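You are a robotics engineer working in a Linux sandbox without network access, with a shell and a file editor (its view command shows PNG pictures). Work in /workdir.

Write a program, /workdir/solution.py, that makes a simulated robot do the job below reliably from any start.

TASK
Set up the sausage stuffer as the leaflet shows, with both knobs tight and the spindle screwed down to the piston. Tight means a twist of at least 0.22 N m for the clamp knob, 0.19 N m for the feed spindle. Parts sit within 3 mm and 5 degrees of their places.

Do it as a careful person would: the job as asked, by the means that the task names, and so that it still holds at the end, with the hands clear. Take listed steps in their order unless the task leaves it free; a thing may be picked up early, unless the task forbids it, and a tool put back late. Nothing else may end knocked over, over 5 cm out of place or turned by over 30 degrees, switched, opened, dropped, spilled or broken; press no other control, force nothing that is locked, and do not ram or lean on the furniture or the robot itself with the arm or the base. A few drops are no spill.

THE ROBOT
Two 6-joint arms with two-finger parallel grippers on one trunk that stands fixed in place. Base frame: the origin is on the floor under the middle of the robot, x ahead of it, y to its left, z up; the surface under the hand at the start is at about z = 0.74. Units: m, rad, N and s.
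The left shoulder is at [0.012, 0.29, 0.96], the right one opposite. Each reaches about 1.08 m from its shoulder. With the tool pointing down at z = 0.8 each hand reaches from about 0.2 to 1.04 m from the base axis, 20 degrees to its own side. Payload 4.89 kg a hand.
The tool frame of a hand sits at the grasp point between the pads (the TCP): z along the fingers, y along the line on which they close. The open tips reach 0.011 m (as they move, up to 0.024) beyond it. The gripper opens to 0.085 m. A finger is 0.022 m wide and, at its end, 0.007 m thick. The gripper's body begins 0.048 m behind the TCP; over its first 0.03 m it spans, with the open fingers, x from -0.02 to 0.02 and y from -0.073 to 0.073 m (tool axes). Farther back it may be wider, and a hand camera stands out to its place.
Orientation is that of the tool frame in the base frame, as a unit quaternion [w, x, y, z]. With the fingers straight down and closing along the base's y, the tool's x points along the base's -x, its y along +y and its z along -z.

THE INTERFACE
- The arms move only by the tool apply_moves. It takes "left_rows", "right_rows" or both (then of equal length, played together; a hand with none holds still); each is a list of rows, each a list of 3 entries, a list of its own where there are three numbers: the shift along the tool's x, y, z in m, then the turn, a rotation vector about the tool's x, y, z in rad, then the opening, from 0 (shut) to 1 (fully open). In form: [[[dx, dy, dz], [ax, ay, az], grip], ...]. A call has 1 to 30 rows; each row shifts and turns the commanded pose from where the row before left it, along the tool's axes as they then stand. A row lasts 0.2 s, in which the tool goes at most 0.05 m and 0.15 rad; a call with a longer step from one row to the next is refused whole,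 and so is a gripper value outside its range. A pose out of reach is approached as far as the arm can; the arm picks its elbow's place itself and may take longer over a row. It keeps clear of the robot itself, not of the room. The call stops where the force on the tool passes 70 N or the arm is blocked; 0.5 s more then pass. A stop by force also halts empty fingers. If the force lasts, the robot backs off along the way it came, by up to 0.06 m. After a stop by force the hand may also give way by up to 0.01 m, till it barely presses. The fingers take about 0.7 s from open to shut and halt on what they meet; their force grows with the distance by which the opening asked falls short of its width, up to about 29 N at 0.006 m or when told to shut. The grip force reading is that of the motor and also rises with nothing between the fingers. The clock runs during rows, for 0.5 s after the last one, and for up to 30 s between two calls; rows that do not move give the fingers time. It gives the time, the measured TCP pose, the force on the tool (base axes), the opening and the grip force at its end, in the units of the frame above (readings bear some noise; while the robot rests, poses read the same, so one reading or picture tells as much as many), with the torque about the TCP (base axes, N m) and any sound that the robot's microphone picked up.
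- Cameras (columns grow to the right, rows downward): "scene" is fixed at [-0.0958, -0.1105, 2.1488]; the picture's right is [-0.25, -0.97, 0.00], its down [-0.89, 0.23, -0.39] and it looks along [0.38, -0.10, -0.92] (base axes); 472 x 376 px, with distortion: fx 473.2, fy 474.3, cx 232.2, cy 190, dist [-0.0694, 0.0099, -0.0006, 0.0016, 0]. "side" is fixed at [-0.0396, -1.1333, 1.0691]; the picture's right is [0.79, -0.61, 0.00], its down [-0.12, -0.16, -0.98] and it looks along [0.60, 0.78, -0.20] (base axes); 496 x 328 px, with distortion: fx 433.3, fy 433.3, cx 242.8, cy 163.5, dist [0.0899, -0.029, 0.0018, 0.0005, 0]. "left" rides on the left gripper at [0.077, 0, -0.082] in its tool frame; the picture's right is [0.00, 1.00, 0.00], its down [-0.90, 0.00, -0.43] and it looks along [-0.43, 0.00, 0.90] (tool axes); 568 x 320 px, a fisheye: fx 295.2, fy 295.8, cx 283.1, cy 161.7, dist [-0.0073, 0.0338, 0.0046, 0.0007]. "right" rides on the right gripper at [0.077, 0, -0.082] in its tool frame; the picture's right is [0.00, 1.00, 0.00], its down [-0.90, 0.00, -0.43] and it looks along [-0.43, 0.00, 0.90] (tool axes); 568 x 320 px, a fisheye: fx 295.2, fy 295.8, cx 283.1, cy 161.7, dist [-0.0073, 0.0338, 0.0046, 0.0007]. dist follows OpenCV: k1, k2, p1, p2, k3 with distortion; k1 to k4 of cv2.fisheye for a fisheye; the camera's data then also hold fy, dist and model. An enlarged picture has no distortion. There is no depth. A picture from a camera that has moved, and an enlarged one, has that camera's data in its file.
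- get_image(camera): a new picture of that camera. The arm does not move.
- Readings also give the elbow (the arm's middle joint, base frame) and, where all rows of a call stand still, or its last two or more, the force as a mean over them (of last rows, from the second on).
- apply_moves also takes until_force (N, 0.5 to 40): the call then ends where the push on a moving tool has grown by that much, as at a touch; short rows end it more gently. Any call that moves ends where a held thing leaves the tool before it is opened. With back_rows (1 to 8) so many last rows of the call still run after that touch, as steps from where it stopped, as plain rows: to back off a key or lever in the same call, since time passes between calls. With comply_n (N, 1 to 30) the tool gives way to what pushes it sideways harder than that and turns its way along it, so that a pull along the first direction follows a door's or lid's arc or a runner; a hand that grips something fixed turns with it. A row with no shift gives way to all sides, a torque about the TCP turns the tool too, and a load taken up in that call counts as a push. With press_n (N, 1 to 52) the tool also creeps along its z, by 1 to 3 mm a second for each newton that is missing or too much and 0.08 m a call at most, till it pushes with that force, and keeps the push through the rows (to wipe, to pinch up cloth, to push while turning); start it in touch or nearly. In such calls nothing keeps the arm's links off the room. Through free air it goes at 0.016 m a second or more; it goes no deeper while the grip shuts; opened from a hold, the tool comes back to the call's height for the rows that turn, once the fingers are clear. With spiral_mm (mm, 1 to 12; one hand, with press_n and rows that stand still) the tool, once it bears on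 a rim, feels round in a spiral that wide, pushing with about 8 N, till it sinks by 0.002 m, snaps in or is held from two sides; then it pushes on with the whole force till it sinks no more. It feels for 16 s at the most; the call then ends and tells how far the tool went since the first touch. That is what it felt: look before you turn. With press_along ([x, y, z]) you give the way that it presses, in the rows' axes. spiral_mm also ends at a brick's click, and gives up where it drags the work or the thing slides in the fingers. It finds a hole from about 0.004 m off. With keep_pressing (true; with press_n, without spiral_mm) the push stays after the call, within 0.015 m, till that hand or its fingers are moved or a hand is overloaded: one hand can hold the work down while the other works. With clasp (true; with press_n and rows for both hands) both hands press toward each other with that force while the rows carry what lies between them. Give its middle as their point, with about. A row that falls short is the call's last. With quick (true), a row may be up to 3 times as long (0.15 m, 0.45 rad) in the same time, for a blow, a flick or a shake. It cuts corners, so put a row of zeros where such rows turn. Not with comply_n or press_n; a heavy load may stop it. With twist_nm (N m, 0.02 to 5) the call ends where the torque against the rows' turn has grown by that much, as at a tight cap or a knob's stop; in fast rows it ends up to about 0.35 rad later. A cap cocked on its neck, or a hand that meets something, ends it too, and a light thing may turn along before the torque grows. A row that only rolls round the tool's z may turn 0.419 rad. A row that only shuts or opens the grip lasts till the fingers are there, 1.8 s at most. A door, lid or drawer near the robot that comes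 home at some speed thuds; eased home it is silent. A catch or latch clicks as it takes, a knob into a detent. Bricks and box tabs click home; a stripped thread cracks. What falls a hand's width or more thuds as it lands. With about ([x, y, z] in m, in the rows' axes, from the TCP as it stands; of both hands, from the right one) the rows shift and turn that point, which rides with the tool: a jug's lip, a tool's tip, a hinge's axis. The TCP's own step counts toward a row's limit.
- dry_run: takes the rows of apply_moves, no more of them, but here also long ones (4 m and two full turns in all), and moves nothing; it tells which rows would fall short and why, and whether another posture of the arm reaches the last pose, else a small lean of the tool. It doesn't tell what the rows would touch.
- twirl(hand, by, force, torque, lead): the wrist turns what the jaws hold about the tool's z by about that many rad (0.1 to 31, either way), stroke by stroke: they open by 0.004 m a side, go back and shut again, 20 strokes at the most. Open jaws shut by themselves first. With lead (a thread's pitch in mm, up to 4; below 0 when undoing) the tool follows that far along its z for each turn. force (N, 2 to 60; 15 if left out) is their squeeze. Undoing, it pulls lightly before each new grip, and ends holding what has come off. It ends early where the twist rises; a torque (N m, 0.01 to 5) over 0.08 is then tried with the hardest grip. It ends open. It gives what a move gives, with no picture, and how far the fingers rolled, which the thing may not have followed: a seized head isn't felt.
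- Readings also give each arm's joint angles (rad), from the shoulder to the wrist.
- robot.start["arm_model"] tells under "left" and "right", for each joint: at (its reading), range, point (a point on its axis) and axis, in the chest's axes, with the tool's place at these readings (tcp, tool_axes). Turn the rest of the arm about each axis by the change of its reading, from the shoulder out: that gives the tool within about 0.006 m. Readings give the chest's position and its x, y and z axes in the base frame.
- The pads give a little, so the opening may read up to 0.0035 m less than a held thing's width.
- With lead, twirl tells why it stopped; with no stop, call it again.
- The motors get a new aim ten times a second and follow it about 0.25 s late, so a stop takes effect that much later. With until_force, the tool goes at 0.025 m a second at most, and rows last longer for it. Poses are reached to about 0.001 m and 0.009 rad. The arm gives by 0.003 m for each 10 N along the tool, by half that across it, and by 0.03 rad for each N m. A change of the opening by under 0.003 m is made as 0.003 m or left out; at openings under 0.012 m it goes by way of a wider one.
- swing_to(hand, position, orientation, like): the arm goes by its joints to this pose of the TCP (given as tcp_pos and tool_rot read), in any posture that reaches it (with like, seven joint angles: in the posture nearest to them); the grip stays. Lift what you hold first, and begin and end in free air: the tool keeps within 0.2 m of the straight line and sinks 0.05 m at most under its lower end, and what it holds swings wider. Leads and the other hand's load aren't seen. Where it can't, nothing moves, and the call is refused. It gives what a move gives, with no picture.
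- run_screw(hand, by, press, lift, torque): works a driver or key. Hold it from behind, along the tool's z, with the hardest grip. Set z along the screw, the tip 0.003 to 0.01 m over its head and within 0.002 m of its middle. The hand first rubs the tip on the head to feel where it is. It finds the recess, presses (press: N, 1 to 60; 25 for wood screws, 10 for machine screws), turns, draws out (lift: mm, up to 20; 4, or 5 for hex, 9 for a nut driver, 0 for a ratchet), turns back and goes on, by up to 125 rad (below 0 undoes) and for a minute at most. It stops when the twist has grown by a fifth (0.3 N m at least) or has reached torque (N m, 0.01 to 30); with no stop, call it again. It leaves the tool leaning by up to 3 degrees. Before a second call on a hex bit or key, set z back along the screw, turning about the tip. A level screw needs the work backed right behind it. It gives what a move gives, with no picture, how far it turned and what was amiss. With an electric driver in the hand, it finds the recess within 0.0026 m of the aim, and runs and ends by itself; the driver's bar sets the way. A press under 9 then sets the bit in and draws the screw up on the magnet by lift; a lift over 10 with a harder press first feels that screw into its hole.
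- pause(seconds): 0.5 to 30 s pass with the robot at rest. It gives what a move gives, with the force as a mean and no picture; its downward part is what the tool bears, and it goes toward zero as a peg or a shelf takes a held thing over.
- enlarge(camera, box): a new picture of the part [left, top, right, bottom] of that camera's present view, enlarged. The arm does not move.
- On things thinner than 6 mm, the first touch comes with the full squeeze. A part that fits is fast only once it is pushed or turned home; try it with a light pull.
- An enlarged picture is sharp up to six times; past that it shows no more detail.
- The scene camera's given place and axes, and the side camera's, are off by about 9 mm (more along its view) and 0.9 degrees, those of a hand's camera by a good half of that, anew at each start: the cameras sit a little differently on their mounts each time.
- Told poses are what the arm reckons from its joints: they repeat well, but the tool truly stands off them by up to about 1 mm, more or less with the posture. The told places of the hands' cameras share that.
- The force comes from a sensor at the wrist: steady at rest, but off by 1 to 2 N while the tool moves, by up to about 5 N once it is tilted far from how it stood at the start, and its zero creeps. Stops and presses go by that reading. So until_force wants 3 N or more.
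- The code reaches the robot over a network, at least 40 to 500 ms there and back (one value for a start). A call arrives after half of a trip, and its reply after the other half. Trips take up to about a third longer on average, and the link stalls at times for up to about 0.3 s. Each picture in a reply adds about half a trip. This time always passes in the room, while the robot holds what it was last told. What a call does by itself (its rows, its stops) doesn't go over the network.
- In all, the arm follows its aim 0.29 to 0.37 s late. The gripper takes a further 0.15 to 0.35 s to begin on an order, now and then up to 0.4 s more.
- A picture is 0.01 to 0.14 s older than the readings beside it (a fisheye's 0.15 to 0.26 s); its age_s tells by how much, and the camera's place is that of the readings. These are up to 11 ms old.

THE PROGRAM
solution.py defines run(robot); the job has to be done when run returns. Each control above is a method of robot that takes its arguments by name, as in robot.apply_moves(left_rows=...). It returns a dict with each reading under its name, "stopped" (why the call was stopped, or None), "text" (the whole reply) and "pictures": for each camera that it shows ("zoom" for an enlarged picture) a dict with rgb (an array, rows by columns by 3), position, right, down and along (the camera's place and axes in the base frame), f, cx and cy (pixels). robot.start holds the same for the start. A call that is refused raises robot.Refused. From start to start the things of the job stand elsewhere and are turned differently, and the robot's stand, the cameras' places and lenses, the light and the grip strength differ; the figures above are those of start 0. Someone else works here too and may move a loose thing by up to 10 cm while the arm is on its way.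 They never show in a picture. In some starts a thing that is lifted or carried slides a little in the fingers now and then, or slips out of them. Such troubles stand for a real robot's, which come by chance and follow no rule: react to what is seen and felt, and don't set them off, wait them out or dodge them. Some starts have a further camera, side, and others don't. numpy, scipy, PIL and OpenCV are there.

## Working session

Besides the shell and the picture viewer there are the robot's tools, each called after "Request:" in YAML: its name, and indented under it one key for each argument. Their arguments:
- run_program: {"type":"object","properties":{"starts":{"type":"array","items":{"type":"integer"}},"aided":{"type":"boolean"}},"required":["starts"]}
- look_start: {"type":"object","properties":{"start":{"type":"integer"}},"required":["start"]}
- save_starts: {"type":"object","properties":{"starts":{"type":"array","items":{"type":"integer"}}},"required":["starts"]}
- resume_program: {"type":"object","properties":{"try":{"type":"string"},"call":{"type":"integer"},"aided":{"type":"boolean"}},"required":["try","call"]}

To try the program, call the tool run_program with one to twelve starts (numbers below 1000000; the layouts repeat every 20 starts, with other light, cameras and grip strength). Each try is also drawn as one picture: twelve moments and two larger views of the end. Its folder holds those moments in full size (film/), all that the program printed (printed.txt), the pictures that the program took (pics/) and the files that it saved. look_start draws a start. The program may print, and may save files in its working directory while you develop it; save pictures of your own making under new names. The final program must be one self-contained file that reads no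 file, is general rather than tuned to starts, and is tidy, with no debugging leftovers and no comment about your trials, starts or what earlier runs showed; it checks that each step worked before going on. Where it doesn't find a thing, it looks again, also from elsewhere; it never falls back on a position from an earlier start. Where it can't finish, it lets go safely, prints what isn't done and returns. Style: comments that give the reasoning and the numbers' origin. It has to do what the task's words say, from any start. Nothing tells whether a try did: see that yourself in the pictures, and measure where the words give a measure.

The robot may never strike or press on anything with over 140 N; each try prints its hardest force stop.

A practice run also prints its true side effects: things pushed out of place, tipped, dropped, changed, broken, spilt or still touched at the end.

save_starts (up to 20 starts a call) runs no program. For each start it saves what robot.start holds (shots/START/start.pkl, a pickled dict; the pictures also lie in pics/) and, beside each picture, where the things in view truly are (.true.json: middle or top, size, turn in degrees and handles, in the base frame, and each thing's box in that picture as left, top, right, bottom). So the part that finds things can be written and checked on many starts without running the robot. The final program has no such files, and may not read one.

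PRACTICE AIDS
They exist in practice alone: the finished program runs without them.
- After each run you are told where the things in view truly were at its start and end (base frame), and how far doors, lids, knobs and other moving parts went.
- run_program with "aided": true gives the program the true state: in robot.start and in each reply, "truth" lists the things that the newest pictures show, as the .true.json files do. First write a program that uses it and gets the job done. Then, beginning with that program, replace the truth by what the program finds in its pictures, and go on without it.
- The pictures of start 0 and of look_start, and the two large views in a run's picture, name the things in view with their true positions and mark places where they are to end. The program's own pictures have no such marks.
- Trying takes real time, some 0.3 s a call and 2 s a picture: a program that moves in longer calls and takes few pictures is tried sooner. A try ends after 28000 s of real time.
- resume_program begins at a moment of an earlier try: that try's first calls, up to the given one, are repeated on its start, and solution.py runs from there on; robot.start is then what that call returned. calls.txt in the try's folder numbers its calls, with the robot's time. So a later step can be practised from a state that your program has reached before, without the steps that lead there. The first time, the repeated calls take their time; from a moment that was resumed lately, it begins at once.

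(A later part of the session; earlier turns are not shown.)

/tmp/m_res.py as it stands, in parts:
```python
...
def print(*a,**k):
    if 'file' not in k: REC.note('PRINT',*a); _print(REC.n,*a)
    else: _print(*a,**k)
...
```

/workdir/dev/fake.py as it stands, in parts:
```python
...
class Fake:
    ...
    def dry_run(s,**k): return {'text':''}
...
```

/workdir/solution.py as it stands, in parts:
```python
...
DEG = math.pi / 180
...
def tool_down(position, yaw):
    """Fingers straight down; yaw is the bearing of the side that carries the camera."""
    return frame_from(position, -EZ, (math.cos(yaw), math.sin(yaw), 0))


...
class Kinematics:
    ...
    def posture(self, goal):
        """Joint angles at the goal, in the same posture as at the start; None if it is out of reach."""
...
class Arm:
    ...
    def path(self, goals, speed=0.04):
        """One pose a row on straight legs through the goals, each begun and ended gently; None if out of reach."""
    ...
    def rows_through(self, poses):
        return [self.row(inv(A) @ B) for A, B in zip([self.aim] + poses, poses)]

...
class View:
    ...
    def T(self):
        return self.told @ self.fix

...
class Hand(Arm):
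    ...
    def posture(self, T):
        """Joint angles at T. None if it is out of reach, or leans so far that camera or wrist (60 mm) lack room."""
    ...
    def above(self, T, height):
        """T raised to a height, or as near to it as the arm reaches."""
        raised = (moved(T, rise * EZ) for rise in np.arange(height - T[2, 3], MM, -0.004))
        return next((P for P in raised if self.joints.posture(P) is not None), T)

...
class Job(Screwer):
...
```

```bash
cd /workdir && cat src/i_place.py src/j_screw.py src/k_run.py; sed -n 80,108p src/a_base.py
```

```text
# ----------------------------------------------------------------------------
# Putting parts in their places
# ----------------------------------------------------------------------------

def spun(T, count):
    return [T @ turn(EZ * 2 * math.pi * k / count) for k in range(count)]


# Where a part belongs in the frame's axes, with all its equivalent turns; how far above that it first meets its
# counterpart; and the pushes (N) that are tried in turn once it has entered. They begin a little above the 3 N that
# the moving sensor can tell. Only the piston has a seal, which may take all that until_force allows. For a screw the
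# place is where its thread begins. The heights follow from the shapes.
Seat = namedtuple("Seat", "poses entry pushes")
BARREL_FOOT, MEAT_TOP, BRIDGE_TOP = 0.052, 0.124, 0.176
SEATS = {
    "horn": Seat(spun(frame_from((0, (SLOT_Y + 1.8) * MM, 0.036), -EY, EX), 4), 0.035, (6, 6)),
    "barrel": Seat(spun(shift(z=BARREL_FOOT), 18), 0.008, (7,)),
    "piston": Seat(spun(shift(z=MEAT_TOP), 18), 0.028, (8, 20, 40)),
    "bridge": Seat(spun(shift(z=SHOULDER * MM), 2), 0.026, (6, 6)),
    "spindle": Seat(spun(shift(z=BRIDGE_TOP - 0.003), 18), 0.004, (4,)),
}
KNOB_SEATS = [Seat(spun(shift(x=side * POST_X * MM, z=STUD_TOP * MM - 0.0052), 16), 0.0052, (4,)) for side in (1, -1)]

# Sideways offsets, in steps of the play, at which a part that does not go in is tried next.
PROBES = [np.zeros(3)] + [r * MM * level(a) for r in (1, 2) for a in (90, 270, 0, 180)]


class Fitter(Picker):
    def sight_frame(self, hand):
        """Fits the frame anew, after searching for it if it has been moved. The parts on it go with it."""
        before = self.frame.T
        view = hand.shoot(self.frame.middle, 0.13, self.frame)
        T, share = fit(self.frame.shape, before, [view], (0.004, 0.004, 0.001, 0.002, 0.002, 0.03), 0.004)
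        if share > 0.5:
            self.frame.T = T
        else:
            self.search(hand, self.frame)
        for thing in self.fitted:
            thing.T = self.frame.T @ inv(before) @ thing.T
        if share <= 0.5:
            raise Failed("the frame is not where it was")

    def base_for(self, thing):
        """The pose in whose axes a part's seat is given. The spindle's nut shares the bridge's 0.9 mm of play."""
        if thing is self.spindle:
            return moved(self.frame.T, (self.bridge.T - self.frame.T)[:3, 3] * (1, 1, 0))
        return self.frame.T

    def work_place(self):
        """Where the frame is to stand: where it is, if a hand reaches over each screw with 10 mm to spare.

        Otherwise it is nearer to the robot, by less than the 5 cm that anything may be shifted, and clear of the board.
        """
        tops = [seat.poses[0] @ SCREW_GRASPS["knob"][0].local for seat in KNOB_SEATS]
        tops.append(SEATS["spindle"].poses[0] @ SCREW_GRASPS["spindle"][0].local)
        nearer = [moved(self.frame.T, step * level(a)) for step in (0.03, 0.044) for a in (150, 210, 180)]
        board = apply(self.board.T, self.board.points)
        for T in [self.frame.T] + [T for T in nearer if Thing("work space", T).clearance(board, 0.01) > 0.004]:
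            tools = [tool_down((T @ top)[:3, 3] + (0.01, 0, 0.025), math.pi) for top in tops]
            if all(any(hand.posture(tool) is not None for hand in self.hands) for tool in tools):
                break
        return T

    def set_up_frame(self):
        """Sets aside what lies in the work space, and slides the frame there if need be."""
        if self.space.T is None:
            self.space.T = self.work_place()
        for thing in self.parts:
            if self.space.clearance(apply(thing.T, thing.points), 0.01) < 0.005:
                self.set_aside(thing)
        if gap_between(self.frame.T, self.space.T)[0] > 0.01:
            hand = self.seize(self.frame, lambda _, grasp: grasp.local[2, 2] < -0.99)
            if hand is None:
                raise Failed("no hand finds a hold on the frame")
            try:
                # It takes about 18 N to slide, under which arm and pads give by 6 mm.
                step = (self.space.T - self.frame.T)[:3, 3] * (1, 1, 0)
                hand.move(moved(hand.T, step + 0.006 * unit(step)), speed=0.004, rest=2, until_force=30)
            finally:
                hand.let_go()
            self.frame.T = upright((*self.frame.T[:2, 3], TABLE_Z), yaw_of(self.frame.T))
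            self.sight_frame(hand)
            if gap_between(self.frame.T, self.space.T)[0] > 0.01:
                raise Failed("the frame has not come nearer")

    def insert(self, thing, seat):
        """Fetches a part and lowers it into its seat by feel; where it meets a rim it is lifted and tried aside.

        Returns the hand, which still holds it, and the upward force that it read while the part hung free.
        """
        targets = [self.frame.T @ T for T in seat.poses]
        hand = self.bring(thing, targets)
        seatings = self.seatings(hand, thing, hand.grasp, targets)
        if not seatings:
            raise Failed(f"the {thing.kind} cannot be set in its place as it is held")
        target = inv(self.frame.T) @ seatings[0]

        def goal(height, offset=0):
            return self.base_for(thing) @ moved(target, offset + height * EZ) @ inv(hand.hold)

        def height():
            return (inv(self.frame.T) @ hand.T @ hand.hold)[2, 3] - target[2, 3]

        thing.fallen = False
        hand.travel([goal(seat.entry + 0.012)])
        hanging = hand.force[2]
        for offset in PROBES:
            hand.measure_hold()
            self.sight_frame(hand)
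            if thing is self.spindle:
                self.check(hand, self.bridge, 0.003)
            hand.settle(goal(seat.entry + 0.0025, offset), hand.hold[:3, 3])
            hand.move(goal(max(seat.entry - 0.005, 0.002), offset), speed=0.0007, rest=0, until_force=4)
            entered = not hand.stopped
            for push in seat.pushes:
                if entered:
                    # The aim lies well below the seat, since arm and pads give by 0.5 mm for each N.
                    hand.move(goal(-0.007 - 0.0005 * push, offset), speed=0.002, rest=0, until_force=push)
                # It may have moved in the fingers. Its seat has edges like its own, so only a clear fit counts.
                hand.measure_hold(least_share=0.7)
                if hand.stopped and height() < 0.0015:
                    return hand, hanging
                if not entered or height() > seat.entry - 0.005:
                    break
                # Part way in, it is first set square again: if cocked it would wedge, going down or coming up.
                hand.move(goal(height(), offset), speed=0.002, rest=1, until_force=10)
            hand.move(moved(hand.T, (seat.entry + 0.012 - height()) * EZ), speed=0.005, rest=2)
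        raise Failed(f"the {thing.kind} does not go into its place")

    def confirm(self, hand, thing, place):
        """Looks at a part that has been let go, in doubt from other sides too. The task allows 3 mm and 5 degrees."""
        views, lookouts = [], self.lookouts(hand, thing, 0.13)
        for number in range(3):
            if number:
                hand.aim_gap(MAX_GAP)
                hand.travel(lookouts)
            self.sight_frame(hand)
            views = self.check(hand, thing, 0.004, views)
            seen = inv(self.frame.T) @ thing.T
            miss = (seen - place)[:3, 3]
            miss[2] = max(miss[2], 0)       # it cannot be below its seat, and heights are what the camera sees worst
            if views and np.linalg.norm(miss) < 0.003 and angle_between(seen[:3, 2], place[:3, 2]) < 5 * DEG:
                return
        raise Failed(f"the {thing.kind} is not seen in its place")

    def fit_part(self, thing):
        seat = SEATS[thing.kind]
        hand, _ = self.insert(thing, seat)
        hand.let_go()
        self.confirm(hand, thing, seat.poses[0])
        self.fitted.append(thing)


# ----------------------------------------------------------------------------
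# Screwing
# ----------------------------------------------------------------------------

# The thread's pitch; the turn after which the part offers the same grasp again; how far the fingers rise to pass
# over its handle; the height of its foot when it is home; the twist (N m) that the task calls tight; and the twist
# aimed at. That is several times the reading's noise (0.015) more, but short of what makes the pads slip on a knob
# (0.5) or the frame slide round under the spindle (0.33).
Thread = namedtuple("Thread", "pitch period lift home tight aim")
THREADS = {"knob": Thread(0.00125, 45 * DEG, 0.0, BRIDGE_TOP, 0.22, 0.34),
           "spindle": Thread(0.004, 180 * DEG, 0.021, MEAT_TOP + 0.032, 0.19, 0.245)}
ROLL_LIMIT = 2.95       # rad; the last joint ends at 3.05


class Screwer(Fitter):
    def screw_rows(self, hand, angle, pace):
        """Rows that turn the held screw in about its own axis and follow its lead."""
        count = max(1, math.ceil(abs(angle) / pace))
        step = shift(z=-THREADS[hand.held.kind].pitch * angle / count / (2 * math.pi)) @ turn(-EZ * angle / count)
        return [hand.row(hand.hold @ step @ inv(hand.hold))] * count

    def stroke(self, hand, pace):
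        """Turns till the wrist is at its end. Returns whether the screw began to resist before that."""
        hand.play(self.screw_rows(hand, ROLL_LIMIT - hand.roll, pace) + [hand.row()], twist_nm=0.1)
        return bool(hand.stopped)

    def start_thread(self, thing, seat):
        """Sets a screw on its thread and gives it a first, slow stroke. Returns the hand, which still holds it."""
        hand, hanging = self.insert(thing, seat)
        hand.move(moved(hand.T, -MM * EZ), rest=0)
        first = hand.roll
        cocked = self.stroke(hand, ROW_TURN)
        if not cocked:
            # Pulled with 4 N more than its weight, a screw whose thread has not taken just comes up.
            low, pull = hand.T, float(np.clip(hand.force[2] - hanging + 4, 4, 12))
            hand.move(moved(low, 0.007 * EZ), speed=0.0007, rest=0, until_force=pull)
            if hand.stopped and hand.T[2, 3] < low[2, 3] + 0.004:
                self.fitted.append(thing)
                return hand
        hand.play(self.screw_rows(hand, first - hand.roll, ROW_TURN) + [hand.row()])
        raise Failed(f"the thread of the {thing.kind} has not taken")

    def regrip(self, hand, thing, axis):
        """Lets go, turns the wrist back and grips again, square on the thread's axis. Returns the torque's zero."""
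        thread = THREADS[thing.kind]
        if hand.held:
            T, hand.held = hand.T @ hand.hold, None
            thing.T = upright((*axis[:2], T[2, 3]), yaw_of(T))
            hand.set_gap(hand.width + 0.014)
        back = thread.period * math.floor((hand.roll + ROLL_LIMIT) / thread.period)
        count = max(1, math.ceil(back / ROW_ROLL))
        hand.play([hand.row(shift(z=-thread.lift))] + [hand.row(turn(-EZ * back / count))] * count + [hand.row()] * 2)
        zero = hand.torque[2]
        if thing is self.spindle:
            self.sight_spindle(hand)
        grasp = min(SCREW_GRASPS[thing.kind], key=lambda g: gap_between(hand.T, thing.T @ g.local)[1])
        hand.move(thing.T @ grasp.local, speed=0.01, rest=1)
        zero = (zero + hand.torque[2]) / 2
        hand.set_gap(0)
        hand.held, hand.hold = thing, inv(grasp.local)
        return zero

    def sight_spindle(self, hand):
        """Fits its height and the turn of its handle, on which the fingers must not land; its axis is known."""
        spindle = self.spindle
        view = hand.shoot(spindle.middle, spindle.radius + 0.01)
        T, share = fit(SPINDLE_FROM_ABOVE, spindle.T, [view], (0.001, 0.001, 0.002, 0.002, 0.002, 0.2), 0.004)
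        if share > 0.4:
            spindle.T = upright((*spindle.T[:2, 3], T[2, 3]), yaw_of(T))

    def tighten(self, hand, thread, zero):
        """Goes on in small steps till the twist, read at rest, is what is aimed at; it grows by 1.5 N m a rad.

        A call that is stopped by twist_nm would not do here, since the wrist then springs back and undoes a little.
        """
        twists = [0.0]
        while len(twists) < 25 and hand.roll < ROLL_LIMIT:
            hand.play(self.screw_rows(hand, 0.03 if twists[-1] > 0.12 else 0.06, ROW_TURN) + [hand.row()] * 2)
            twists.append(hand.torque[2] - zero)
            # Where it is tight enough but grows no more, something is slipping and further turning does no good.
            if min(twists[-2:]) > thread.aim or sum(twist > thread.tight + 0.03 for twist in twists) > 8:
                return True
        return False

    def screw_home(self, hand, thing, seat):
        thread = THREADS[thing.kind]
        if hand.held is None:
            # After a failed try the hand comes back from wherever it is.
            self.park(self.other(hand))
            hand.aim_gap(hand.width + FINGER_ROOM)
            hand.travel(thing.T @ grasp.local @ shift(z=-0.04) for grasp in SCREW_GRASPS[thing.kind])
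            self.sight_frame(hand)
        axis = (self.base_for(thing) @ seat.poses[0])[:3, 3]
        for _ in range(20):
            self.regrip(hand, thing, axis)
            # Within 3 mm of home the pace is slow, so that the stop overshoots by only 0.1 rad.
            near = thing.T[2, 3] - self.frame.T[2, 3] < thread.home + 0.002 + thread.pitch / 2
            resists = self.stroke(hand, 0.08 if near else ROW_ROLL)
            if resists and self.tighten(hand, thread, self.regrip(hand, thing, axis)):
                hand.let_go()
                return self.confirm(hand, thing, shift(*seat.poses[0][:2, 3], thread.home))
        raise Failed(f"the {thing.kind} does not come tight")


# ----------------------------------------------------------------------------
# The job
# ----------------------------------------------------------------------------

class Job(Screwer):
    def attempt(self, step, *arguments):
        """Tries a step up to ten times. Every other time the hands are emptied and the table is looked over first."""
        for number in range(10):
            try:
                if number and number % 2 == 0:
                    self.empty_hands()
                    self.survey()
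                return step(*arguments)
            except (Failed, self.robot.Refused) as failure:
                print(f"Try {number + 1}: {failure}.")
        raise Failed("ten tries have failed")

    def empty_hands(self):
        for hand in self.hands:
            if hand.held in self.fitted:
                hand.let_go()
            elif hand.held:
                self.put_down(hand, hand.position)

    def prepare(self):
        self.attempt(self.survey)
        for hand in self.hands:
            self.attempt(self.calibrate, hand)
        self.refine_survey()

    def screw(self, thing, seat):
        self.attempt(self.screw_home, self.attempt(self.start_thread, thing, seat), thing, seat)

    def inspect(self):
        """A last look at the parts, in case later work has knocked one off.

        They now shade each other, so a quarter of an outline counts as seen; the piston lies too deep even for that.
        """
        hand = min(self.hands, key=lambda hand: np.linalg.norm(hand.position - self.frame.middle))
        for thing in (self.horn, self.barrel, self.bridge, *self.knobs):
            lookouts = self.lookouts(hand, thing, 0.2)
            for number in range(3):
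                if number:
                    hand.travel(lookouts)
                if thing.fit([hand.shoot(thing.middle, thing.radius + 0.025, thing)], 0.003)[1] > 0.25:
                    break
            else:
                raise Failed(f"the {thing.kind} is no longer in its place")

    def steps(self):
        """The leaflet's order. Horn and barrel share a panel; the horn goes first, while there is room for the hand."""
        steps = [("finding the parts", self.prepare),
                 ("setting up the frame", functools.partial(self.attempt, self.set_up_frame))]
        for thing in (self.horn, self.barrel, self.piston, self.bridge):
            steps.append((f"fitting the {thing.kind}", functools.partial(self.attempt, self.fit_part, thing)))
        for name, thing, seat in zip(("first knob", "second knob", "spindle"), (*self.knobs, self.spindle),
                                     (*KNOB_SEATS, SEATS["spindle"])):
            steps.append((f"screwing the {name} tight", functools.partial(self.screw, thing, seat)))
        return steps + [("checking the result", self.inspect)]

    def withdraw(self):
        """Sets down what the hands still hold, and takes them away from the table."""
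        for action in (self.empty_hands, *(functools.partial(self.park, hand) for hand in self.hands)):
            try:
                action()
            except (Failed, self.robot.Refused) as failure:
                print(f"While withdrawing: {failure}.")


def run(robot):
    job = Job(robot)
    steps = job.steps()
    for number, (_, step) in enumerate(steps):
        try:
            step()
        except Exception as failure:    # whatever has gone wrong, the hands still have to let go safely
            print(f"Giving up, since {failure}. Not done: {', '.join(name for name, _ in steps[number:])}.")
            break
    job.withdraw()

def frame_from(position, z, x):
    """The pose with this z axis whose x axis is as near to x as can be."""
    z = unit(z)
    y = unit(np.cross(z, x))
    return pose(position, np.column_stack([np.cross(y, z), y, z]))


def tool_down(position, yaw):
    """Fingers straight down; yaw is the bearing of the side that carries the camera."""
    return frame_from(position, -EZ, (math.cos(yaw), math.sin(yaw), 0))


def angle_between(a, b):
    return math.acos(np.clip(unit(a) @ unit(b), -1, 1))


def swing(a, b):
    """Rotation vector of the shortest turn from direction a to direction b."""
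    return unit(np.cross(a, b)) * angle_between(a, b)


def wrap(angle, period=2 * math.pi):
    return (angle + period / 2) % period - period / 2


def gap_between(A, B):
    """Distance and angle between two poses."""
    return np.linalg.norm(A[:3, 3] - B[:3, 3]), np.linalg.norm(rotvec(inv(A) @ B))
```

```bash
cd /workdir && cat src/f_scene.py; ls runs/043_start149; ls dev; cat dev/mk_resume.sh; cat dev/rec.py; cat dev/m_all.py
```

```text
# ----------------------------------------------------------------------------
# The things on the table, and the hands among them
# ----------------------------------------------------------------------------

# The tool's pose in the part's axes; the part's width there; how much less this grasp is liked (in mm of room);
# and how much wider than the part the fingers are as they come down.
FINGER_ROOM = 0.020
Grasp = namedtuple("Grasp", "local width penalty opening", defaults=[0.0, FINGER_ROOM])

# How a part may have moved between the pads. The spindle's short hub also rocks, a little even across them.
SLIDES = [np.eye(4), shift(z=0.005), shift(x=0.005), shift(x=-0.005), turn(EY * 8 * DEG), turn(-EY * 8 * DEG)]
ROCKINGS = SLIDES[:2] + [turn(side * axis * DEG) for axis in (5 * EY, 10 * EY, 15 * EY, 5 * EX) for side in (1, -1)]
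WRIST = 0.242           # from the TCP back to the wrist's middle, by the arm's model


def cloud(shape, step):
    """Points on and just under the surface of a shape, about `step` m apart."""
    points = []
    for solid in shape:
        low, high = solid.corners.min(0), solid.corners.max(0)
        lines = [np.linspace(a, b, int((b - a) / step) + 2) for a, b in zip(low, high)]
        grid = np.stack(np.meshgrid(*lines), -1).reshape(-1, 3)
        depth = solid.distance(grid)
        points += [solid.corners[::1 + len(solid.corners) // 40], grid[(depth < 1e-6) & (depth > -step / 2)]]
    return np.vstack(points)


@functools.lru_cache(None)
def hand_shape(gap_mm):
    """The gripper's solids, of which the camera is the last, and points on them."""
    solids = [box(*sides) for sides in hand_boxes(gap_mm * MM)]
    return solids, np.vstack([cloud([solid], solid.radius / 3.5) for solid in solids])


class Thing:
    def __init__(self, kind, T=None):
        self.kind, self.shape, self.T = kind, SHAPES[kind], T
        self.points = cloud(self.shape, 0.012)
        self.centre = (self.points.min(0) + self.points.max(0)) / 2
        self.radius = np.linalg.norm(self.points - self.centre, axis=1).max()
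        self.fallen = False     # it has slipped from the fingers or been pushed by them, and may lie any way

    @property
    def middle(self):
        return apply(self.T, self.centre)

    @property
    def search_name(self):
        return f"fallen {self.kind}" if self.fallen and f"fallen {self.kind}" in SEARCH else self.kind

    @property
    def freedom(self):
        return LOOSE if self.fallen else SEARCH[self.kind].freedom

    def fit(self, views, reach):
        shape = SPINDLE_FROM_ABOVE if self.kind == "spindle" and self.T[2, 2] > 0.8 else self.shape
        guesses = variants(self.search_name, self.T) if self.kind in ("knob", "bridge") else [self.T]
        T, share = best_fit(shape, guesses, views, self.freedom, reach)
        sunk = max(0, TABLE_Z - apply(T, self.points)[:, 2].min())      # nothing lies below the table
        return moved(T, sunk * EZ), share

    def clearance(self, points, cap):
        """The least distance of the points from the thing, or `cap` if that is less."""
        points = apply(inv(self.T), points[np.linalg.norm(points - self.middle, axis=1) < self.radius + cap])
        for solid in self.shape:
            near = points[np.linalg.norm(points - solid.middle, axis=1) < solid.radius + cap]
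            cap = min(cap, solid.distance(near).min(initial=cap))
        return cap


class Hand(Arm):
    """An arm with its camera and what it holds. `things` are all things of the job."""

    def __init__(self, robot, side, things):
        super().__init__(robot, side)
        self.things = things
        self.lens = robot.start["pictures"][side]
        self.mount = inv(self.T) @ camera_pose(self.lens)
        self.fix, self.table_colour = np.eye(4), np.ones(3)
        self.held, self.hold, self.width = None, None, 0.0     # the thing in the fingers, its pose in the tool's axes

    @property
    def grasp(self):
        return Grasp(inv(self.hold), self.width)

    @property
    def has_hub(self):
        """Whether it holds the spindle by the hub, rather than across the screw."""
        return self.held is not None and self.held.kind == "spindle" and self.hold[2, 2] < -0.8

    def play(self, rows, **options):
        """Runs rows, and makes sure that the load is still there and that only a wanted touch has stopped them."""
        super().play(rows, **options)
        if self.held and self.gap < 0.5 * self.width:
            thing, self.held, T = self.held, None, self.T @ self.hold
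            thing.T, thing.fallen = moved(T, EZ * (TABLE_Z - apply(T, thing.points)[:, 2].min())), True
            raise Failed(f"the {thing.kind} slipped out of the {self.side} hand")
        if self.stopped and not options:
            raise Failed(f"the {self.side} hand was stopped: {self.stopped}")

    def others(self, ignore=()):
        return [thing for thing in self.things if thing.T is not None and thing not in (self.held, *ignore)]

    def hiders(self, wanted):
        """What may stand between the camera and the wanted thing."""
        middle = self.position if wanted is self.held else wanted.middle
        shapes = [(HIDING.get(thing.kind, thing.shape), thing.T) for thing in self.others([wanted])
                  if np.linalg.norm(thing.middle - middle) < thing.radius + 0.15]
        return shapes + ([(self.held.shape, self.T @ self.hold)] if self.held not in (None, wanted) else [])

    def picture(self, box):
        return self.robot.enlarge(camera=self.side, box=[int(v) for v in box])["pictures"]["zoom"]

    def view(self, picture):
        # The picture's axes have one digit more than the tool's quaternion. Its told place, though, wanders by 1 mm
        # against the tool's, so the camera is placed from the tool.
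        self.T = pose(self.position, (camera_pose(picture) @ inv(self.mount))[:3, :3])
        fingers = hand_shape(round(self.gap / MM))[0][:-1], self.T
        return View(picture, self.T @ self.mount, self.fix, [fingers], self.table_colour)

    def shoot(self, centre, radius, wanted=None):
        """An enlarged picture that takes in a ball, as far as the lens does."""
        ray = apply(inv(self.T @ self.mount @ self.fix), centre)
        pixels = lens_pixels(self.lens, ray + radius * unit(np.cross(ray, [EX, -EX, EY, -EY])))
        size = np.array(self.lens["rgb"].shape[1::-1])
        view = self.view(self.picture([*np.clip(pixels.min(0), 0, size - 60), *np.clip(pixels.max(0), 60, size)]))
        view.hiders += self.hiders(wanted) if wanted else []
        return view

    def clearance(self, poses, gap, ignore=(), cap=0.03, loaded=False):
        """How near the hand, and its load if `loaded`, comes to the things at these poses."""
        points = hand_shape(round(gap / MM))[1]
        if loaded and self.held:
            points = np.vstack([points, apply(self.hold, self.held.points)])
        points = np.vstack([apply(T, points) for T in poses])
        return min([cap] + [thing.clearance(points, cap) for thing in self.others(ignore)])

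    def posture(self, T):
        """Joint angles at T. None if it is out of reach, or leans so far that camera or wrist (60 mm) lack room."""
        q = self.joints.posture(T)
        if q is not None and T[2, 2] > -0.95:
            wrist = np.vstack([self.joints.forward(q)[1][3:5], apply(T, -WRIST * EZ)])
            room = min([wrist[:, 2].min() - TABLE_Z] + [thing.clearance(wrist, 0.1) for thing in self.others()])
            if room < 0.075 or apply(T, hand_shape(0)[0][-1].corners)[:, 2].min() < TABLE_Z + 0.01:
                return None
        return q

    def above(self, T, height):
        """T raised to a height, or as near to it as the arm reaches."""
        raised = (moved(T, rise * EZ) for rise in np.arange(height - T[2, 3], MM, -0.004))
        return next((P for P in raised if self.joints.posture(P) is not None), T)

    def way_to(self, goal):
        """A path up, across and down, at the lowest height that leaves 20 mm to everything, or failing that 8 mm.

        Nothing on the table overhangs the hand, so the upright legs are clear wherever their lower ends are.
        """
        low, gap = min(self.T[2, 3], goal[2, 3]), max(self.gap, self.grip * MAX_GAP * (not self.held))
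        if np.linalg.norm((goal - self.T)[:2, 3]) > 0.05:
            low = max(low, TABLE_Z + 0.14)      # over the barrel, the tallest loose part, wherever it may have been put
        if max(self.T[2, 2], goal[2, 2]) > -0.85:
            low = max(low, TABLE_Z + 0.22)      # a leaning tool's wrist hangs low, and it too has to clear the frame
        for room, height in itertools.product((0.02, 0.008), np.arange(low, 1.26, 0.02)):
            corners = [self.above(T, height) for T in (self.T, goal)]
            route = self.route(self.T, corners[0], self.q)
            route = route and self.route(*corners, route[1])
            if route:
                distance, angle = gap_between(*corners)
                count = 3 + int((distance + 0.1 * max(angle, abs(route[0]))) / room)
                if self.clearance(between(*corners, route[0], np.linspace(0, 1, count)), gap, loaded=True) > room:
                    poses = self.path([T for T, end in zip(corners, (self.T, goal)) if T is not end] + [goal])
                    if poses and self.confirms(poses):
                        return poses
        return None

    def travel(self, goals):
        """Goes to the first of the goals to which there is a way, and returns it."""
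        for goal in goals:
            poses = self.posture(goal) is not None and self.way_to(goal)
            if poses:
                self.play(self.rows_through(poses) + [self.row()] * 2)
                return goal
        raise Failed(f"the {self.side} hand finds no way to where it has to go")

    def take(self, thing, grasp):
        """Comes down the last 0.04 m by feel, and grips. The opening may read 3.5 mm less than the part is wide."""
        goal = thing.T @ grasp.local
        self.aim_gap(grasp.width + grasp.opening)
        self.move(goal @ shift(z=-0.04), rest=4)
        self.move(goal, speed=0.005, until_force=6)
        arrived = gap_between(self.T, goal)[0] < 0.003
        if arrived:
            self.set_gap(0)
        if not arrived or abs(self.gap - grasp.width) > min(0.004, 0.45 * grasp.width):
            self.set_gap(grasp.width + grasp.opening)
            self.move(self.T @ shift(z=-0.04), speed=0.02)
            thing.fallen = True
            raise Failed(f"the fingers {'missed' if arrived else 'met something on their way to'} the {thing.kind}")
        self.held, self.hold, self.width = thing, inv(self.T) @ thing.T, grasp.width
        if thing.kind in ("horn", "spindle"):
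            # The flat pads turn a round shaft square to the line on which they close.
            axis = self.hold[:3, 2]
            self.hold = turn(swing(axis, axis * (1, 0, 1))) @ self.hold

    def measure_hold(self, least_share=0.5):
        """Fits the held part in the tool's axes, and returns the share of its outline that was found."""
        thing = self.held
        view = self.shoot(apply(self.T @ self.hold, thing.centre), thing.radius + 0.008, thing)
        rolls = thing.kind in ("horn", "spindle")
        freedom = np.r_[0.004, 0.002, 0.004, 0.12 if rolls else 0.02, 0.1, 0.02]
        shape, moves = (SPINDLE_IN_HAND, ROCKINGS) if self.has_hub else (thing.shape, SLIDES)
        if thing.kind == "horn":
            moves = moves + [self.hold @ turn(EZ * roll * DEG) @ inv(self.hold) for roll in (12, -12, 24, -24)]
        shape, guesses = placed(shape, self.hold), [self.T @ move for move in moves]
        if thing.kind == "spindle":
            # Held by its screw, too little of it shows to choose among several guesses.
            T, share = best_fit(shape, guesses if self.has_hub else guesses[:1], [view], freedom, 0.004)
        else:
            # The search keeps to the pads' plane; only the last fit, which takes up the camera's error, may leave it.
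            T, _ = best_fit(shape, guesses, [view], freedom * (1, 0.1, 1, 0.5, 1, 1), 0.004)
            T, share = fit(shape, T, [view], freedom, 0.001)
        if share > least_share:
            self.hold = inv(self.T) @ T @ self.hold
        return share

    def let_go(self):
        """Opens a little, notes where the part now is, and draws the fingers straight back."""
        self.held.T, self.held = self.T @ self.hold, None
        self.set_gap(self.width + 0.012)
        back = 0.045 if self.path([self.T @ shift(z=-0.05)]) else 0.03
        self.move(self.T @ shift(z=-back), speed=0.02, rest=0)
calls.txt
film
film.png
pics
printed.txt
solution.py
cal0.pkl
ed.py
fake.py
ff.sh
h105.pkl
h116.pkl
hold_eval.py
lc.sh
m_all.py
m_carry.py
m_drop.py
m_dry.py
m_survey.py
m_t1.py
m_t2.py
m_t3.py
m_views.py
mk_resume.sh
ov.py
rec.py
slips.py
src_022
src_024
src_028
src_030
src_034
src_036
src_037
src_042
t_survey.py
tables.pkl
tools.py
tw.py
#!/bin/bash
# mk_resume.sh RUN ck first last 'extra python'
sed '/^_run=run/,$d' /workdir/dev/m_all.py > /tmp/m_res.py
cat >> /tmp/m_res.py <<F
def run(robot):
    W,_=restore(robot,'/workdir/runs/$1/ck_$2.pkl')
    for h in W.hands: h.grip=min(1,h.gap/MAX_GAP+0.002) if h.held is None else 0
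    $5
    for name,step in W.steps()[$3:$4+1]:
        try: step()
        except Failed as e: print('NOT DONE',name); break
    W.withdraw()
F
cd /workdir; ./b.sh /tmp/m_res.py


# ---- development only ----
import pickle as _pk, sys as _sys, time as _time, os as _os
def fmt(T): return np.round(np.r_[T[:3,3]*1000,rotvec(T)/DEG],2).tolist()
class Rec:
    """Logs all calls to log.txt"""
    def __init__(s, robot, start=None):
        s.r=robot; s.start=start or robot.start; s.Refused=robot.Refused; s.n=0; s.f=open('log.txt','w'); s.truth={}; s.t=0
        s.learn(robot.start)
        global REC; REC=s
    def learn(s,r):
        l=r.get('truth') or []
        for n in {t['name'] for t in l}: s.truth[n]=[t for t in l if t['name']==n]
    def note(s,*a):
        print('   #',*a,file=s.f,flush=True)
    def __getattr__(s,name):
        fn=getattr(s.r,name)
        def call(**k):
            s.n+=1
            d=' '.join(f"{a}={len(b) if a.endswith('rows') and not isinstance(b,int) else (np.round(b,3).tolist() if isinstance(b,(list,float)) else b)}" for a,b in k.items())
            try: r=fn(**k)
            except Exception as e:
                print(s.n,name,d,'REFUSED',e,file=s.f,flush=True); raise
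            side='left' if 'left_rows' in k or k.get('hand')=='left' else 'right'
            o=''
            if 't' in r:
                s.t=r['t']
                o=f"t={r['t']} p={r[side+'_tcp_pos']} F={r.get(side+'_mean force',r[side+'_contact_force'])} M={r[side+'_torque']} gap={r[side+'_finger_gap']} g={r[side+'_grasp_force']} q6={r[side+'_joint angles'][-1]}".replace(', ',',')
            ex=[l for l in r['text'].split('\n') if l and not l.startswith(('left_','right_','t:','chest','left joints allow','right joints allow','every row')) and 'times; it has' not in l]
            if name not in('dry_run','enlarge') or ex: print(s.n,name.replace('apply_moves','mv'),d,o,('STOP '+str(r['stopped'])) if r['stopped'] else '',' | '.join(ex),file=s.f,flush=True)
            s.learn(r)
            return r
        return call
    def true(s,kind):
        return [t for n,l in s.truth.items() if kind in n for t in l]
_fit=fit; _fitn=[0]
def _overlay(view,shape,T,label):
    im=np.clip(view.rgb*([115,135,150] if view.rgb.max()<20 else 1),0,255).astype(np.uint8).copy()
    p,n,o,off,st=view.edges(shape,T,0.001)
    if len(p):
        for q,a,s in zip(view.project(apply(T,p)),off,st):
            cv2.circle(im,tuple(int(round(x*8)) for x in q),8,(0,255,0) if s>8 and abs(a)<2 else (255,0,255),-1,cv2.LINE_AA,3)
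    cv2.putText(im,label,(3,18),0,0.6,(255,255,0),2)
    return im
_depth=[0]
def _logfit(shape,T,T2,share,views):
    f=_sys._getframe(2); names=[]
    while f is not None and len(names)<6: names.append(f.f_code.co_name); f=f.f_back
    if 'find' not in names:
        who=[n for n in names if n not in('<genexpr>','fit','<listcomp>')][0]
        REC.note(f'fit {REC.n}',who,round(share,2),'d',fmt(inv(T)@T2))
        _os.makedirs('ov',exist_ok=True)
        cv2.imwrite(f'ov/{REC.n:03d}_{who}.jpg',_overlay(views[0],shape,T2,f'{REC.n} {who} {share:.2f}')[...,::-1])
def fit(shape,T,views,*a,**k):
    T2,share=_fit(shape,T,views,*a,**k)
    if not _depth[0]: _logfit(shape,T,T2,share,views)
    return T2,share
_best_fit=best_fit
def best_fit(shape,guesses,views,*a):
    guesses=list(guesses); _depth[0]+=1
    try: T2,share=_best_fit(shape,guesses,views,*a)
    finally: _depth[0]-=1
    _logfit(shape,guesses[0],T2,share,views)
    return T2,share
def checkpoint(W,name,extra=None):
    r=REC.pause(seconds=0.5)
    for h in W.hands: h.read(r)
    st=dict(n=REC.n,start=REC.start,T=[t.T for t in W.things],table=W.table.corners/MM,extra=extra,space=W.space.T,fallen=[t.fallen for t in W.things],fitted=[W.things.index(t) for t in W.fitted],
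        hands=[dict(fix=h.fix,table_colour=h.table_colour,grip=h.grip,hold=h.hold,width=h.width,held=W.things.index(h.held) if h.held else None) for h in W.hands])
    _pk.dump(st,open(f'ck_{name}.pkl','wb')); REC.note('CHECKPOINT',name,REC.n)
def restore(robot,path):
    st=_pk.load(open(path,'rb')); R=Rec(robot,st['start']); R.n=st['n']; W=Job(R)
    W.table=Solid(st['table']); W.fitted=[W.things[i] for i in st.get('fitted',[])]
    for t,T in zip(W.things,st['T']): t.T=T
    W.space.T=st.get('space',W.frame.T)
    for t,f in zip(W.things,st.get('fallen',[])): t.fallen=f
    for h,d in zip(W.hands,st['hands']):
        h.__dict__.update(d); h.held=None if d['held'] is None else W.things[d['held']]; h.read(robot.start)
    return W,st['extra']
_view=Hand.view
def _logged_view(s,picture):
    v=_view(s,picture)
    with open('views.pkl','ab') as f:
        _pk.dump(dict(n=REC.n,key=(tuple(np.round(picture['position'],4)),round(picture['cx'],1),round(picture['cy'],1)),told=v.told,fix=s.fix,tc=s.table_colour,T=s.T,gap=s.gap,hold=s.hold,side=s.side,things=[t.T for t in s.things],truth=dict(REC.truth)),f)
    return v
Hand.view=_logged_view

_steps=Job.steps
def _logged_steps(W):
    def wrap_(k,name,step):
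        def go():
            REC.note('STEP',name); step(); checkpoint(W,str(k))
        return go
    return [(name,wrap_(k,name,step)) for k,(name,step) in enumerate(_steps(W))]
Job.steps=_logged_steps
_print=print
def print(*a,**k):
    if 'file' not in k: REC.note('PRINT',*a); _print(REC.n,*a)
    else: _print(*a,**k)
_run=run
def run(robot):
    _run(Rec(robot))
```

```bash
cd /workdir && cp solution.py dev/solution_043.py && cp -r src dev/src_043 && cat > /tmp/m_dbg.py <<'F'
def run(robot):
    import pickle
    s=robot.start
    print({k:v for k,v in s.items() if k not in('pictures','text','arm_model')})
    print('arm_model' in s)
    r=robot.pause(seconds=0.5)
    print(r['text'])
F
cp /tmp/m_dbg.py solution.py; awk '{print $4}' runs/043_start150/calls.txt | sort | uniq -c; sed -n '330,420p' runs/043_start150/calls.txt | tr '\n' ';' | cut -c1-2500
```

```text
    205 apply_moves
    781 dry_run
    112 enlarge
330 580.0 s dry_run;331 580.0 s dry_run;332 580.1 s dry_run;333 580.2 s dry_run;334 580.3 s dry_run;335 580.4 s dry_run;336 580.4 s dry_run;337 580.5 s dry_run;338 580.6 s dry_run;339 580.7 s dry_run;340 580.8 s dry_run;341 581.0 s dry_run;342 581.1 s dry_run;343 581.2 s dry_run;344 581.3 s dry_run;345 581.4 s dry_run;346 581.5 s dry_run;347 581.5 s dry_run;348 581.6 s dry_run;349 581.7 s dry_run;350 581.8 s dry_run;351 581.9 s dry_run;352 582.0 s dry_run;353 582.0 s dry_run;354 582.1 s dry_run;355 582.2 s dry_run;356 582.4 s dry_run;357 582.5 s dry_run;358 582.6 s dry_run;359 582.6 s dry_run;360 582.8 s dry_run;361 582.9 s dry_run;362 582.9 s dry_run;363 583.1 s dry_run;364 583.3 s dry_run;365 583.4 s dry_run;366 589.3 s apply_moves;367 593.0 s apply_moves;368 593.0 s enlarge;369 593.1 s enlarge;370 596.1 s apply_moves;371 596.1 s enlarge;372 596.2 s enlarge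;373 600.8 s apply_moves;374 600.8 s enlarge;375 600.9 s enlarge;376 604.3 s apply_moves;377 604.3 s enlarge;378 604.4 s enlarge;379 612.7 s dry_run;380 616.6 s apply_moves;381 616.6 s dry_run;382 616.7 s dry_run;383 616.8 s dry_run;384 616.9 s dry_run;385 617.0 s dry_run;386 617.1 s dry_run;387 617.2 s dry_run;388 617.3 s dry_run;389 617.4 s dry_run;390 617.5 s dry_run;391 617.5 s dry_run;392 617.6 s dry_run;393 617.7 s dry_run;394 617.8 s dry_run;395 617.9 s dry_run;396 618.0 s dry_run;397 618.1 s dry_run;398 618.2 s dry_run;399 618.4 s dry_run;400 618.5 s dry_run;401 618.6 s dry_run;402 618.7 s dry_run;403 618.8 s dry_run;404 618.9 s dry_run;405 619.0 s dry_run;406 619.1 s dry_run;407 619.2 s dry_run;408 619.3 s dry_run;409 619.5 s dry_run;410 619.6 s dry_run;411 619.7 s dry_run;412 619.8 s dry_run;413 619.9 s dry_run;414 620.1 s dry_run;415 620.2 s dry_run;416 620.3 s dry_run;417 620.4 s dry_run;418 626.3 s apply_moves;419 626.4 s enlarge;420 626.8 s dry_run;
```

Request:
resume_program:
  try: "043_start149"
  call: 68

```text
start 149: the program ran to its end; ended at 145 s after 1 calls; force stops 0; side effects: none; picture: runs/044_start149/film.png
truly, at the start (base frame, m): stuffer frame middle [0.611, -0.055, 0.834], turned -76.0 degrees; stuffing horn middle [0.701, -0.216, 0.755], turned 85.0 degrees; filled barrel middle [0.803, 0.044, 0.79], turned -43.0 degrees; piston middle [0.7, 0.354, 0.756], turned 118.0 degrees; bridge middle [0.601, 0.217, 0.747], turned 89.0 degrees; clamp knob middle [0.731, -0.383, 0.75], turned -40.0 degrees; clamp knob middle [0.673, -0.491, 0.75], turned 92.0 degrees; feed spindle middle [0.855, -0.118, 0.752], turned -124.0 degrees; leaflet middle [0.897, -0.483, 0.873], turned -93.0 degrees; drying board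 middle [0.58, -0.268, 0.759], turned -94.0 degrees
truly, at the end (base frame, m): stuffer frame middle [0.611, -0.055, 0.834], turned -76.0 degrees; stuffing horn middle [0.494, -0.083, 0.774], turned -76.0 degrees; filled barrel middle [0.803, 0.044, 0.79], turned -43.0 degrees; piston middle [0.7, 0.354, 0.756], turned 118.0 degrees; bridge middle [0.601, 0.217, 0.747], turned 89.0 degrees; clamp knob middle [0.731, -0.383, 0.75], turned -40.0 degrees; clamp knob middle [0.673, -0.491, 0.75], turned 92.0 degrees; feed spindle middle [0.855, -0.118, 0.752], turned -124.0 degrees; drying board middle [0.58, -0.268, 0.759], turned -94.0 degrees
{'stopped': None, 't': 143.9, 'left_tcp_pos': [0.4189, 0.325, 1.2001], 'left_tool_rot': [0.001, -0.002, 1.0, -0.002], 'left_contact_force': [0.0, 0.3, -0.6], 'left_mean force': [0.16, 0.22, -0.57], 'left_torque': [-0.04, 0.01, -0.02], 'left_finger_gap': 0.0853, 'left_grasp_force': 0.1, 'left_joint angles': [-0.113, -0.332, 0.0, 1.696, 1.367, 1.567, -0.11], 'left_elbow': [-0.0769, 0.3971, 1.3619], 'right_tcp_pos': [0.5035, -0.0833, 0.7901], 'right_tool_rot': [-0.065, 0.99, 0.121, -0.016], 'right_contact_force': [-0.2, -0.1, 0.3], 'right_mean force': [0.14, 0.05, 0.4], 'right_torque': [0.01, -0.02, -0.01], 'right_finger_gap': 0.0304, 'right_grasp_force': 0.0, 'right_joint angles': [0.346, 0.466, 0.0, 2.014, 2.477, 1.436, -3.039], 'right_elbow': [0.238, -0.3491, 1.34], "right joints allow a turn about the tool's z of": [6.109, 0.0], 'chest position': [0.0001, 0.0, 0.9602], 'chest axes': [[1.0, 0.0, 0.0], [0.0, 1.0, 0.0], [0.0, 0.0, 1.0]]}
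True
t: 144.9
left_tcp_pos: [0.4189, 0.325, 1.2001]
left_tool_rot: [0.001, -0.002, 1.0, -0.002]
left_contact_force: [0.1, 0.1, -0.3]
left_mean force: [0.16, 0.23, -0.51]
left_torque: [-0.02, 0.02, -0.02]
left_finger_gap: 0.0853
left_grasp_force: 0.1
left_joint angles: [-0.113, -0.332, 0.0, 1.696, 1.367, 1.567, -0.108]
left_elbow: [-0.0769, 0.3971, 1.3619]
right_tcp_pos: [0.5035, -0.0833, 0.7901]
right_tool_rot: [-0.065, 0.99, 0.121, -0.016]
right_contact_force: [-0.2, -0.1, 0.5]
right_mean force: [-0.11, -0.11, 0.36]
right_torque: [0.0, -0.03, -0.01]
right_finger_gap: 0.0304
right_grasp_force: 0.0
right_joint angles: [0.346, 0.466, 0.0, 2.014, 2.477, 1.436, -3.039]
right_elbow: [0.238, -0.3491, 1.34]
chest position: [0.0001, 0.0, 0.9602]
chest axes: [[1.0, 0.0, 0.0], [0.0, 1.0, 0.0], [0.0, 0.0, 1.0]]
```

```bash
cd /workdir && cat > /tmp/m_dbg.py <<'F'
def run(robot):
    W=Job(robot)
    print(robot.start['arm_model'])
    print(W.left.T[:3,3],W.right.T[:3,3],W.left.q,W.right.q)
    for hand in W.hands:
        for z in (0.755,0.8,0.91,1.0,1.1):
            for yaw in (180,90,0):
                G=tool_down((0.303,-0.291,z),yaw*DEG)
                q=hand.joints.posture(G)
                if q is None: print(hand.side,z,yaw,'no posture'); continue
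                poses=hand.path([hand.above(G,1.2),G])
                if not poses: print(hand.side,z,yaw,'no path',q.round(2)); continue
                rows=hand.rows_through(poses[::-math.ceil(len(poses)/30)][::-1])
                t=robot.dry_run(**{f"{hand.side}_rows":rows})['text']
                print(hand.side,z,yaw,q.round(2),t[:330].replace('\n',' | '))
F
cat src/*.py /tmp/m_dbg.py > solution.py
```

```text
(no output)
```

Request:
resume_program:
  try: "043_start150"
  call: 380

```text
start 150: the program crashed; ended at 617 s after 0 calls; force stops 0; side effects: none; picture: runs/045_start150/film.png
truly, at the start (base frame, m): stuffer frame middle [0.432, 0.066, 0.834], turned -93.0 degrees; stuffing horn middle [0.624, 0.096, 0.753], turned 77.0 degrees; filled barrel middle [0.591, 0.292, 0.79], turned -107.0 degrees; piston middle [0.506, 0.487, 0.756], turned 174.0 degrees; bridge middle [0.425, 0.237, 0.747], turned -9.0 degrees; clamp knob middle [0.553, -0.233, 0.75], turned -122.0 degrees; clamp knob middle [0.348, -0.263, 0.75], turned 52.0 degrees; feed spindle middle [0.641, -0.033, 0.752], turned 80.0 degrees; leaflet middle [0.867, -0.219, 0.873], turned -99.0 degrees; drying board middle [0.5, -0.12, 0.759], turned -90.0 degrees
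truly, at the end (base frame, m): stuffer frame middle [0.432, 0.066, 0.834], turned -93.0 degrees; stuffing horn middle [0.312, 0.073, 0.774], turned -93.0 degrees; filled barrel middle [0.438, 0.066, 0.842], turned -160.0 degrees; piston middle [0.438, 0.066, 0.88], turned 100.0 degrees; bridge middle [0.438, 0.066, 0.909], turned -93.0 degrees; clamp knob middle [0.434, -0.004, 0.926], turned -61.0 degrees; clamp knob middle [0.303, -0.291, 0.75], turned 54.0 degrees; feed spindle middle [0.641, -0.033, 0.752], turned 80.0 degrees
Traceback (most recent call last):
  File "solution.py", line 1951, in run
    W=Job(robot)
  File "solution.py", line 1122, in __init__
    self.hands = self.left, self.right = [Hand(robot, side, self.things) for side in ("left", "right")]
                                          ~~~~^^^^^^^^^^^^^^^^^^^^^^^^^^
  File "solution.py", line 928, in __init__
    self.lens = robot.start["pictures"][side]
                ~~~~~~~~~~~~~~~~~~~~~~~^^^^^^
KeyError: 'left'
```

```bash
cd /workdir && cat > /tmp/m_dbg.py <<'F'
class Wrap:
    def __init__(s,r):
        s.r=r; s.Refused=r.Refused
        s.start=dict(r.start); s.start['pictures']={c:r.get_image(camera=c)['pictures'][c] for c in('left','right')}
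    def __getattr__(s,n): return getattr(s.r,n)
def run(robot):
    robot=Wrap(robot)
    W=Job(robot)
    print(robot.start['arm_model']['left']['range'],robot.start['arm_model']['right']['range'])
    print(W.left.T[:3,3],W.right.T[:3,3],W.left.q,W.right.q)
    for hand in W.hands:
        for z in (0.755,0.91,1.1):
            for yaw in (180,90):
                G=tool_down((0.303,-0.291,z),yaw*DEG)
                q=hand.joints.posture(G)
                if q is None: print(hand.side,z,yaw,'no posture'); continue
                poses=hand.path([hand.above(G,1.2),G])
                if not poses: print(hand.side,z,yaw,'no path',q.round(2)); continue
                rows=hand.rows_through(poses[::-math.ceil(len(poses)/30)][::-1])
                t=robot.dry_run(**{f"{hand.side}_rows":rows})['text']
                print(hand.side,z,yaw,q.round(2),t[:400].replace('\n',' | '))
F
cat src/*.py /tmp/m_dbg.py > solution.py
```

```text
(no output)
```

Request:
resume_program:
  try: "043_start150"
  call: 380

```text
start 150: the program ran to its end; ended at 618 s after 12 calls; force stops 0; side effects: none; picture: runs/046_start150/film.png
truly, at the start (base frame, m): stuffer frame middle [0.432, 0.066, 0.834], turned -93.0 degrees; stuffing horn middle [0.624, 0.096, 0.753], turned 77.0 degrees; filled barrel middle [0.591, 0.292, 0.79], turned -107.0 degrees; piston middle [0.506, 0.487, 0.756], turned 174.0 degrees; bridge middle [0.425, 0.237, 0.747], turned -9.0 degrees; clamp knob middle [0.553, -0.233, 0.75], turned -122.0 degrees; clamp knob middle [0.348, -0.263, 0.75], turned 52.0 degrees; feed spindle middle [0.641, -0.033, 0.752], turned 80.0 degrees; leaflet middle [0.867, -0.219, 0.873], turned -99.0 degrees; drying board middle [0.5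, -0.12, 0.759], turned -90.0 degrees
truly, at the end (base frame, m): stuffer frame middle [0.432, 0.066, 0.834], turned -93.0 degrees; stuffing horn middle [0.312, 0.073, 0.774], turned -93.0 degrees; filled barrel middle [0.438, 0.066, 0.842], turned -160.0 degrees; piston middle [0.438, 0.066, 0.88], turned 100.0 degrees; bridge middle [0.438, 0.066, 0.909], turned -93.0 degrees; clamp knob middle [0.434, -0.004, 0.926], turned -61.0 degrees; clamp knob middle [0.303, -0.291, 0.75], turned 54.0 degrees; feed spindle middle [0.641, -0.033, 0.752], turned 80.0 degrees
[[-2.96706, 2.96706], [-1.65806, 1.95477], [0.0, 0.0], [0.03491, 2.86234], [-1.15192, 4.76475], [-2.96706, 2.96706], [-3.05433, 3.05433]] [[-2.96706, 2.96706], [-1.65806, 1.95477], [0.0, 0.0], [0.03491, 2.86234], [-1.15192, 4.76475], [-2.96706, 2.96706], [-3.05433, 3.05433]]
[0.5304 0.3395 1.1996] [ 0.421  -0.6006  1.2   ] [-0.115 -0.072  1.496  1.426  1.571 -0.115] [-0.803 -0.251  1.642  1.395  1.571 -0.803]
left 0.755 180 [1.06 0.87 1.34 2.22 1.57 1.06] left hand would fall short: row 15, 16, 17, 18 (row 15: the arm would meet the other arm; short by 0.05 m and 0.0 rad; another posture of the arm reaches the last pose)
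left 0.755 90 [ 1.06  0.87  1.34  2.22  1.57 -0.51] left hand would fall short: row 15, 16, 17, 18 (row 15: the arm would meet the other arm; short by 0.071 m and 0.0 rad; another posture of the arm reaches the last pose)
left 0.91 180 [1.06 0.69 1.23 1.92 1.57 1.06] left hand would fall short: row 15, 16 (row 15: the arm would meet the other arm; short by 0.034 m and 0.0 rad; no clear posture reaches the last pose from here; it does with the tool turned by [-0.192, 0.192, 0.0] rad about the base axes)
left 0.91 90 [ 1.06  0.69  1.23  1.92  1.57 -0.51] left hand would fall short: row 15, 16 (row 15: the arm would meet the other arm; short by 0.055 m and 0.0 rad; no clear posture reaches the last pose from here; it does with the tool turned by [0.0, 0.262, 0.0] rad about the base axes)
left 1.1 180 [1.06 0.63 0.85 1.47 1.57 1.06] every row is in reach
left 1.1 90 [ 1.06  0.63  0.85  1.47  1.57 -0.51] every row is in reach
right 0.755 180 no posture
right 0.755 90 no posture
right 0.91 180 [-0.02 -0.52  2.56  2.04  1.57 -0.02] every row is in reach
right 0.91 90 [-0.02 -0.52  2.56  2.04  1.57  1.55] every row is in reach
right 1.1 180 [-0.02 -0.63  2.1   1.47  1.57 -0.02] every row is in reach
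right 1.1 90 [-0.02 -0.63  2.1   1.47  1.57  1.55] every row is in reach
```

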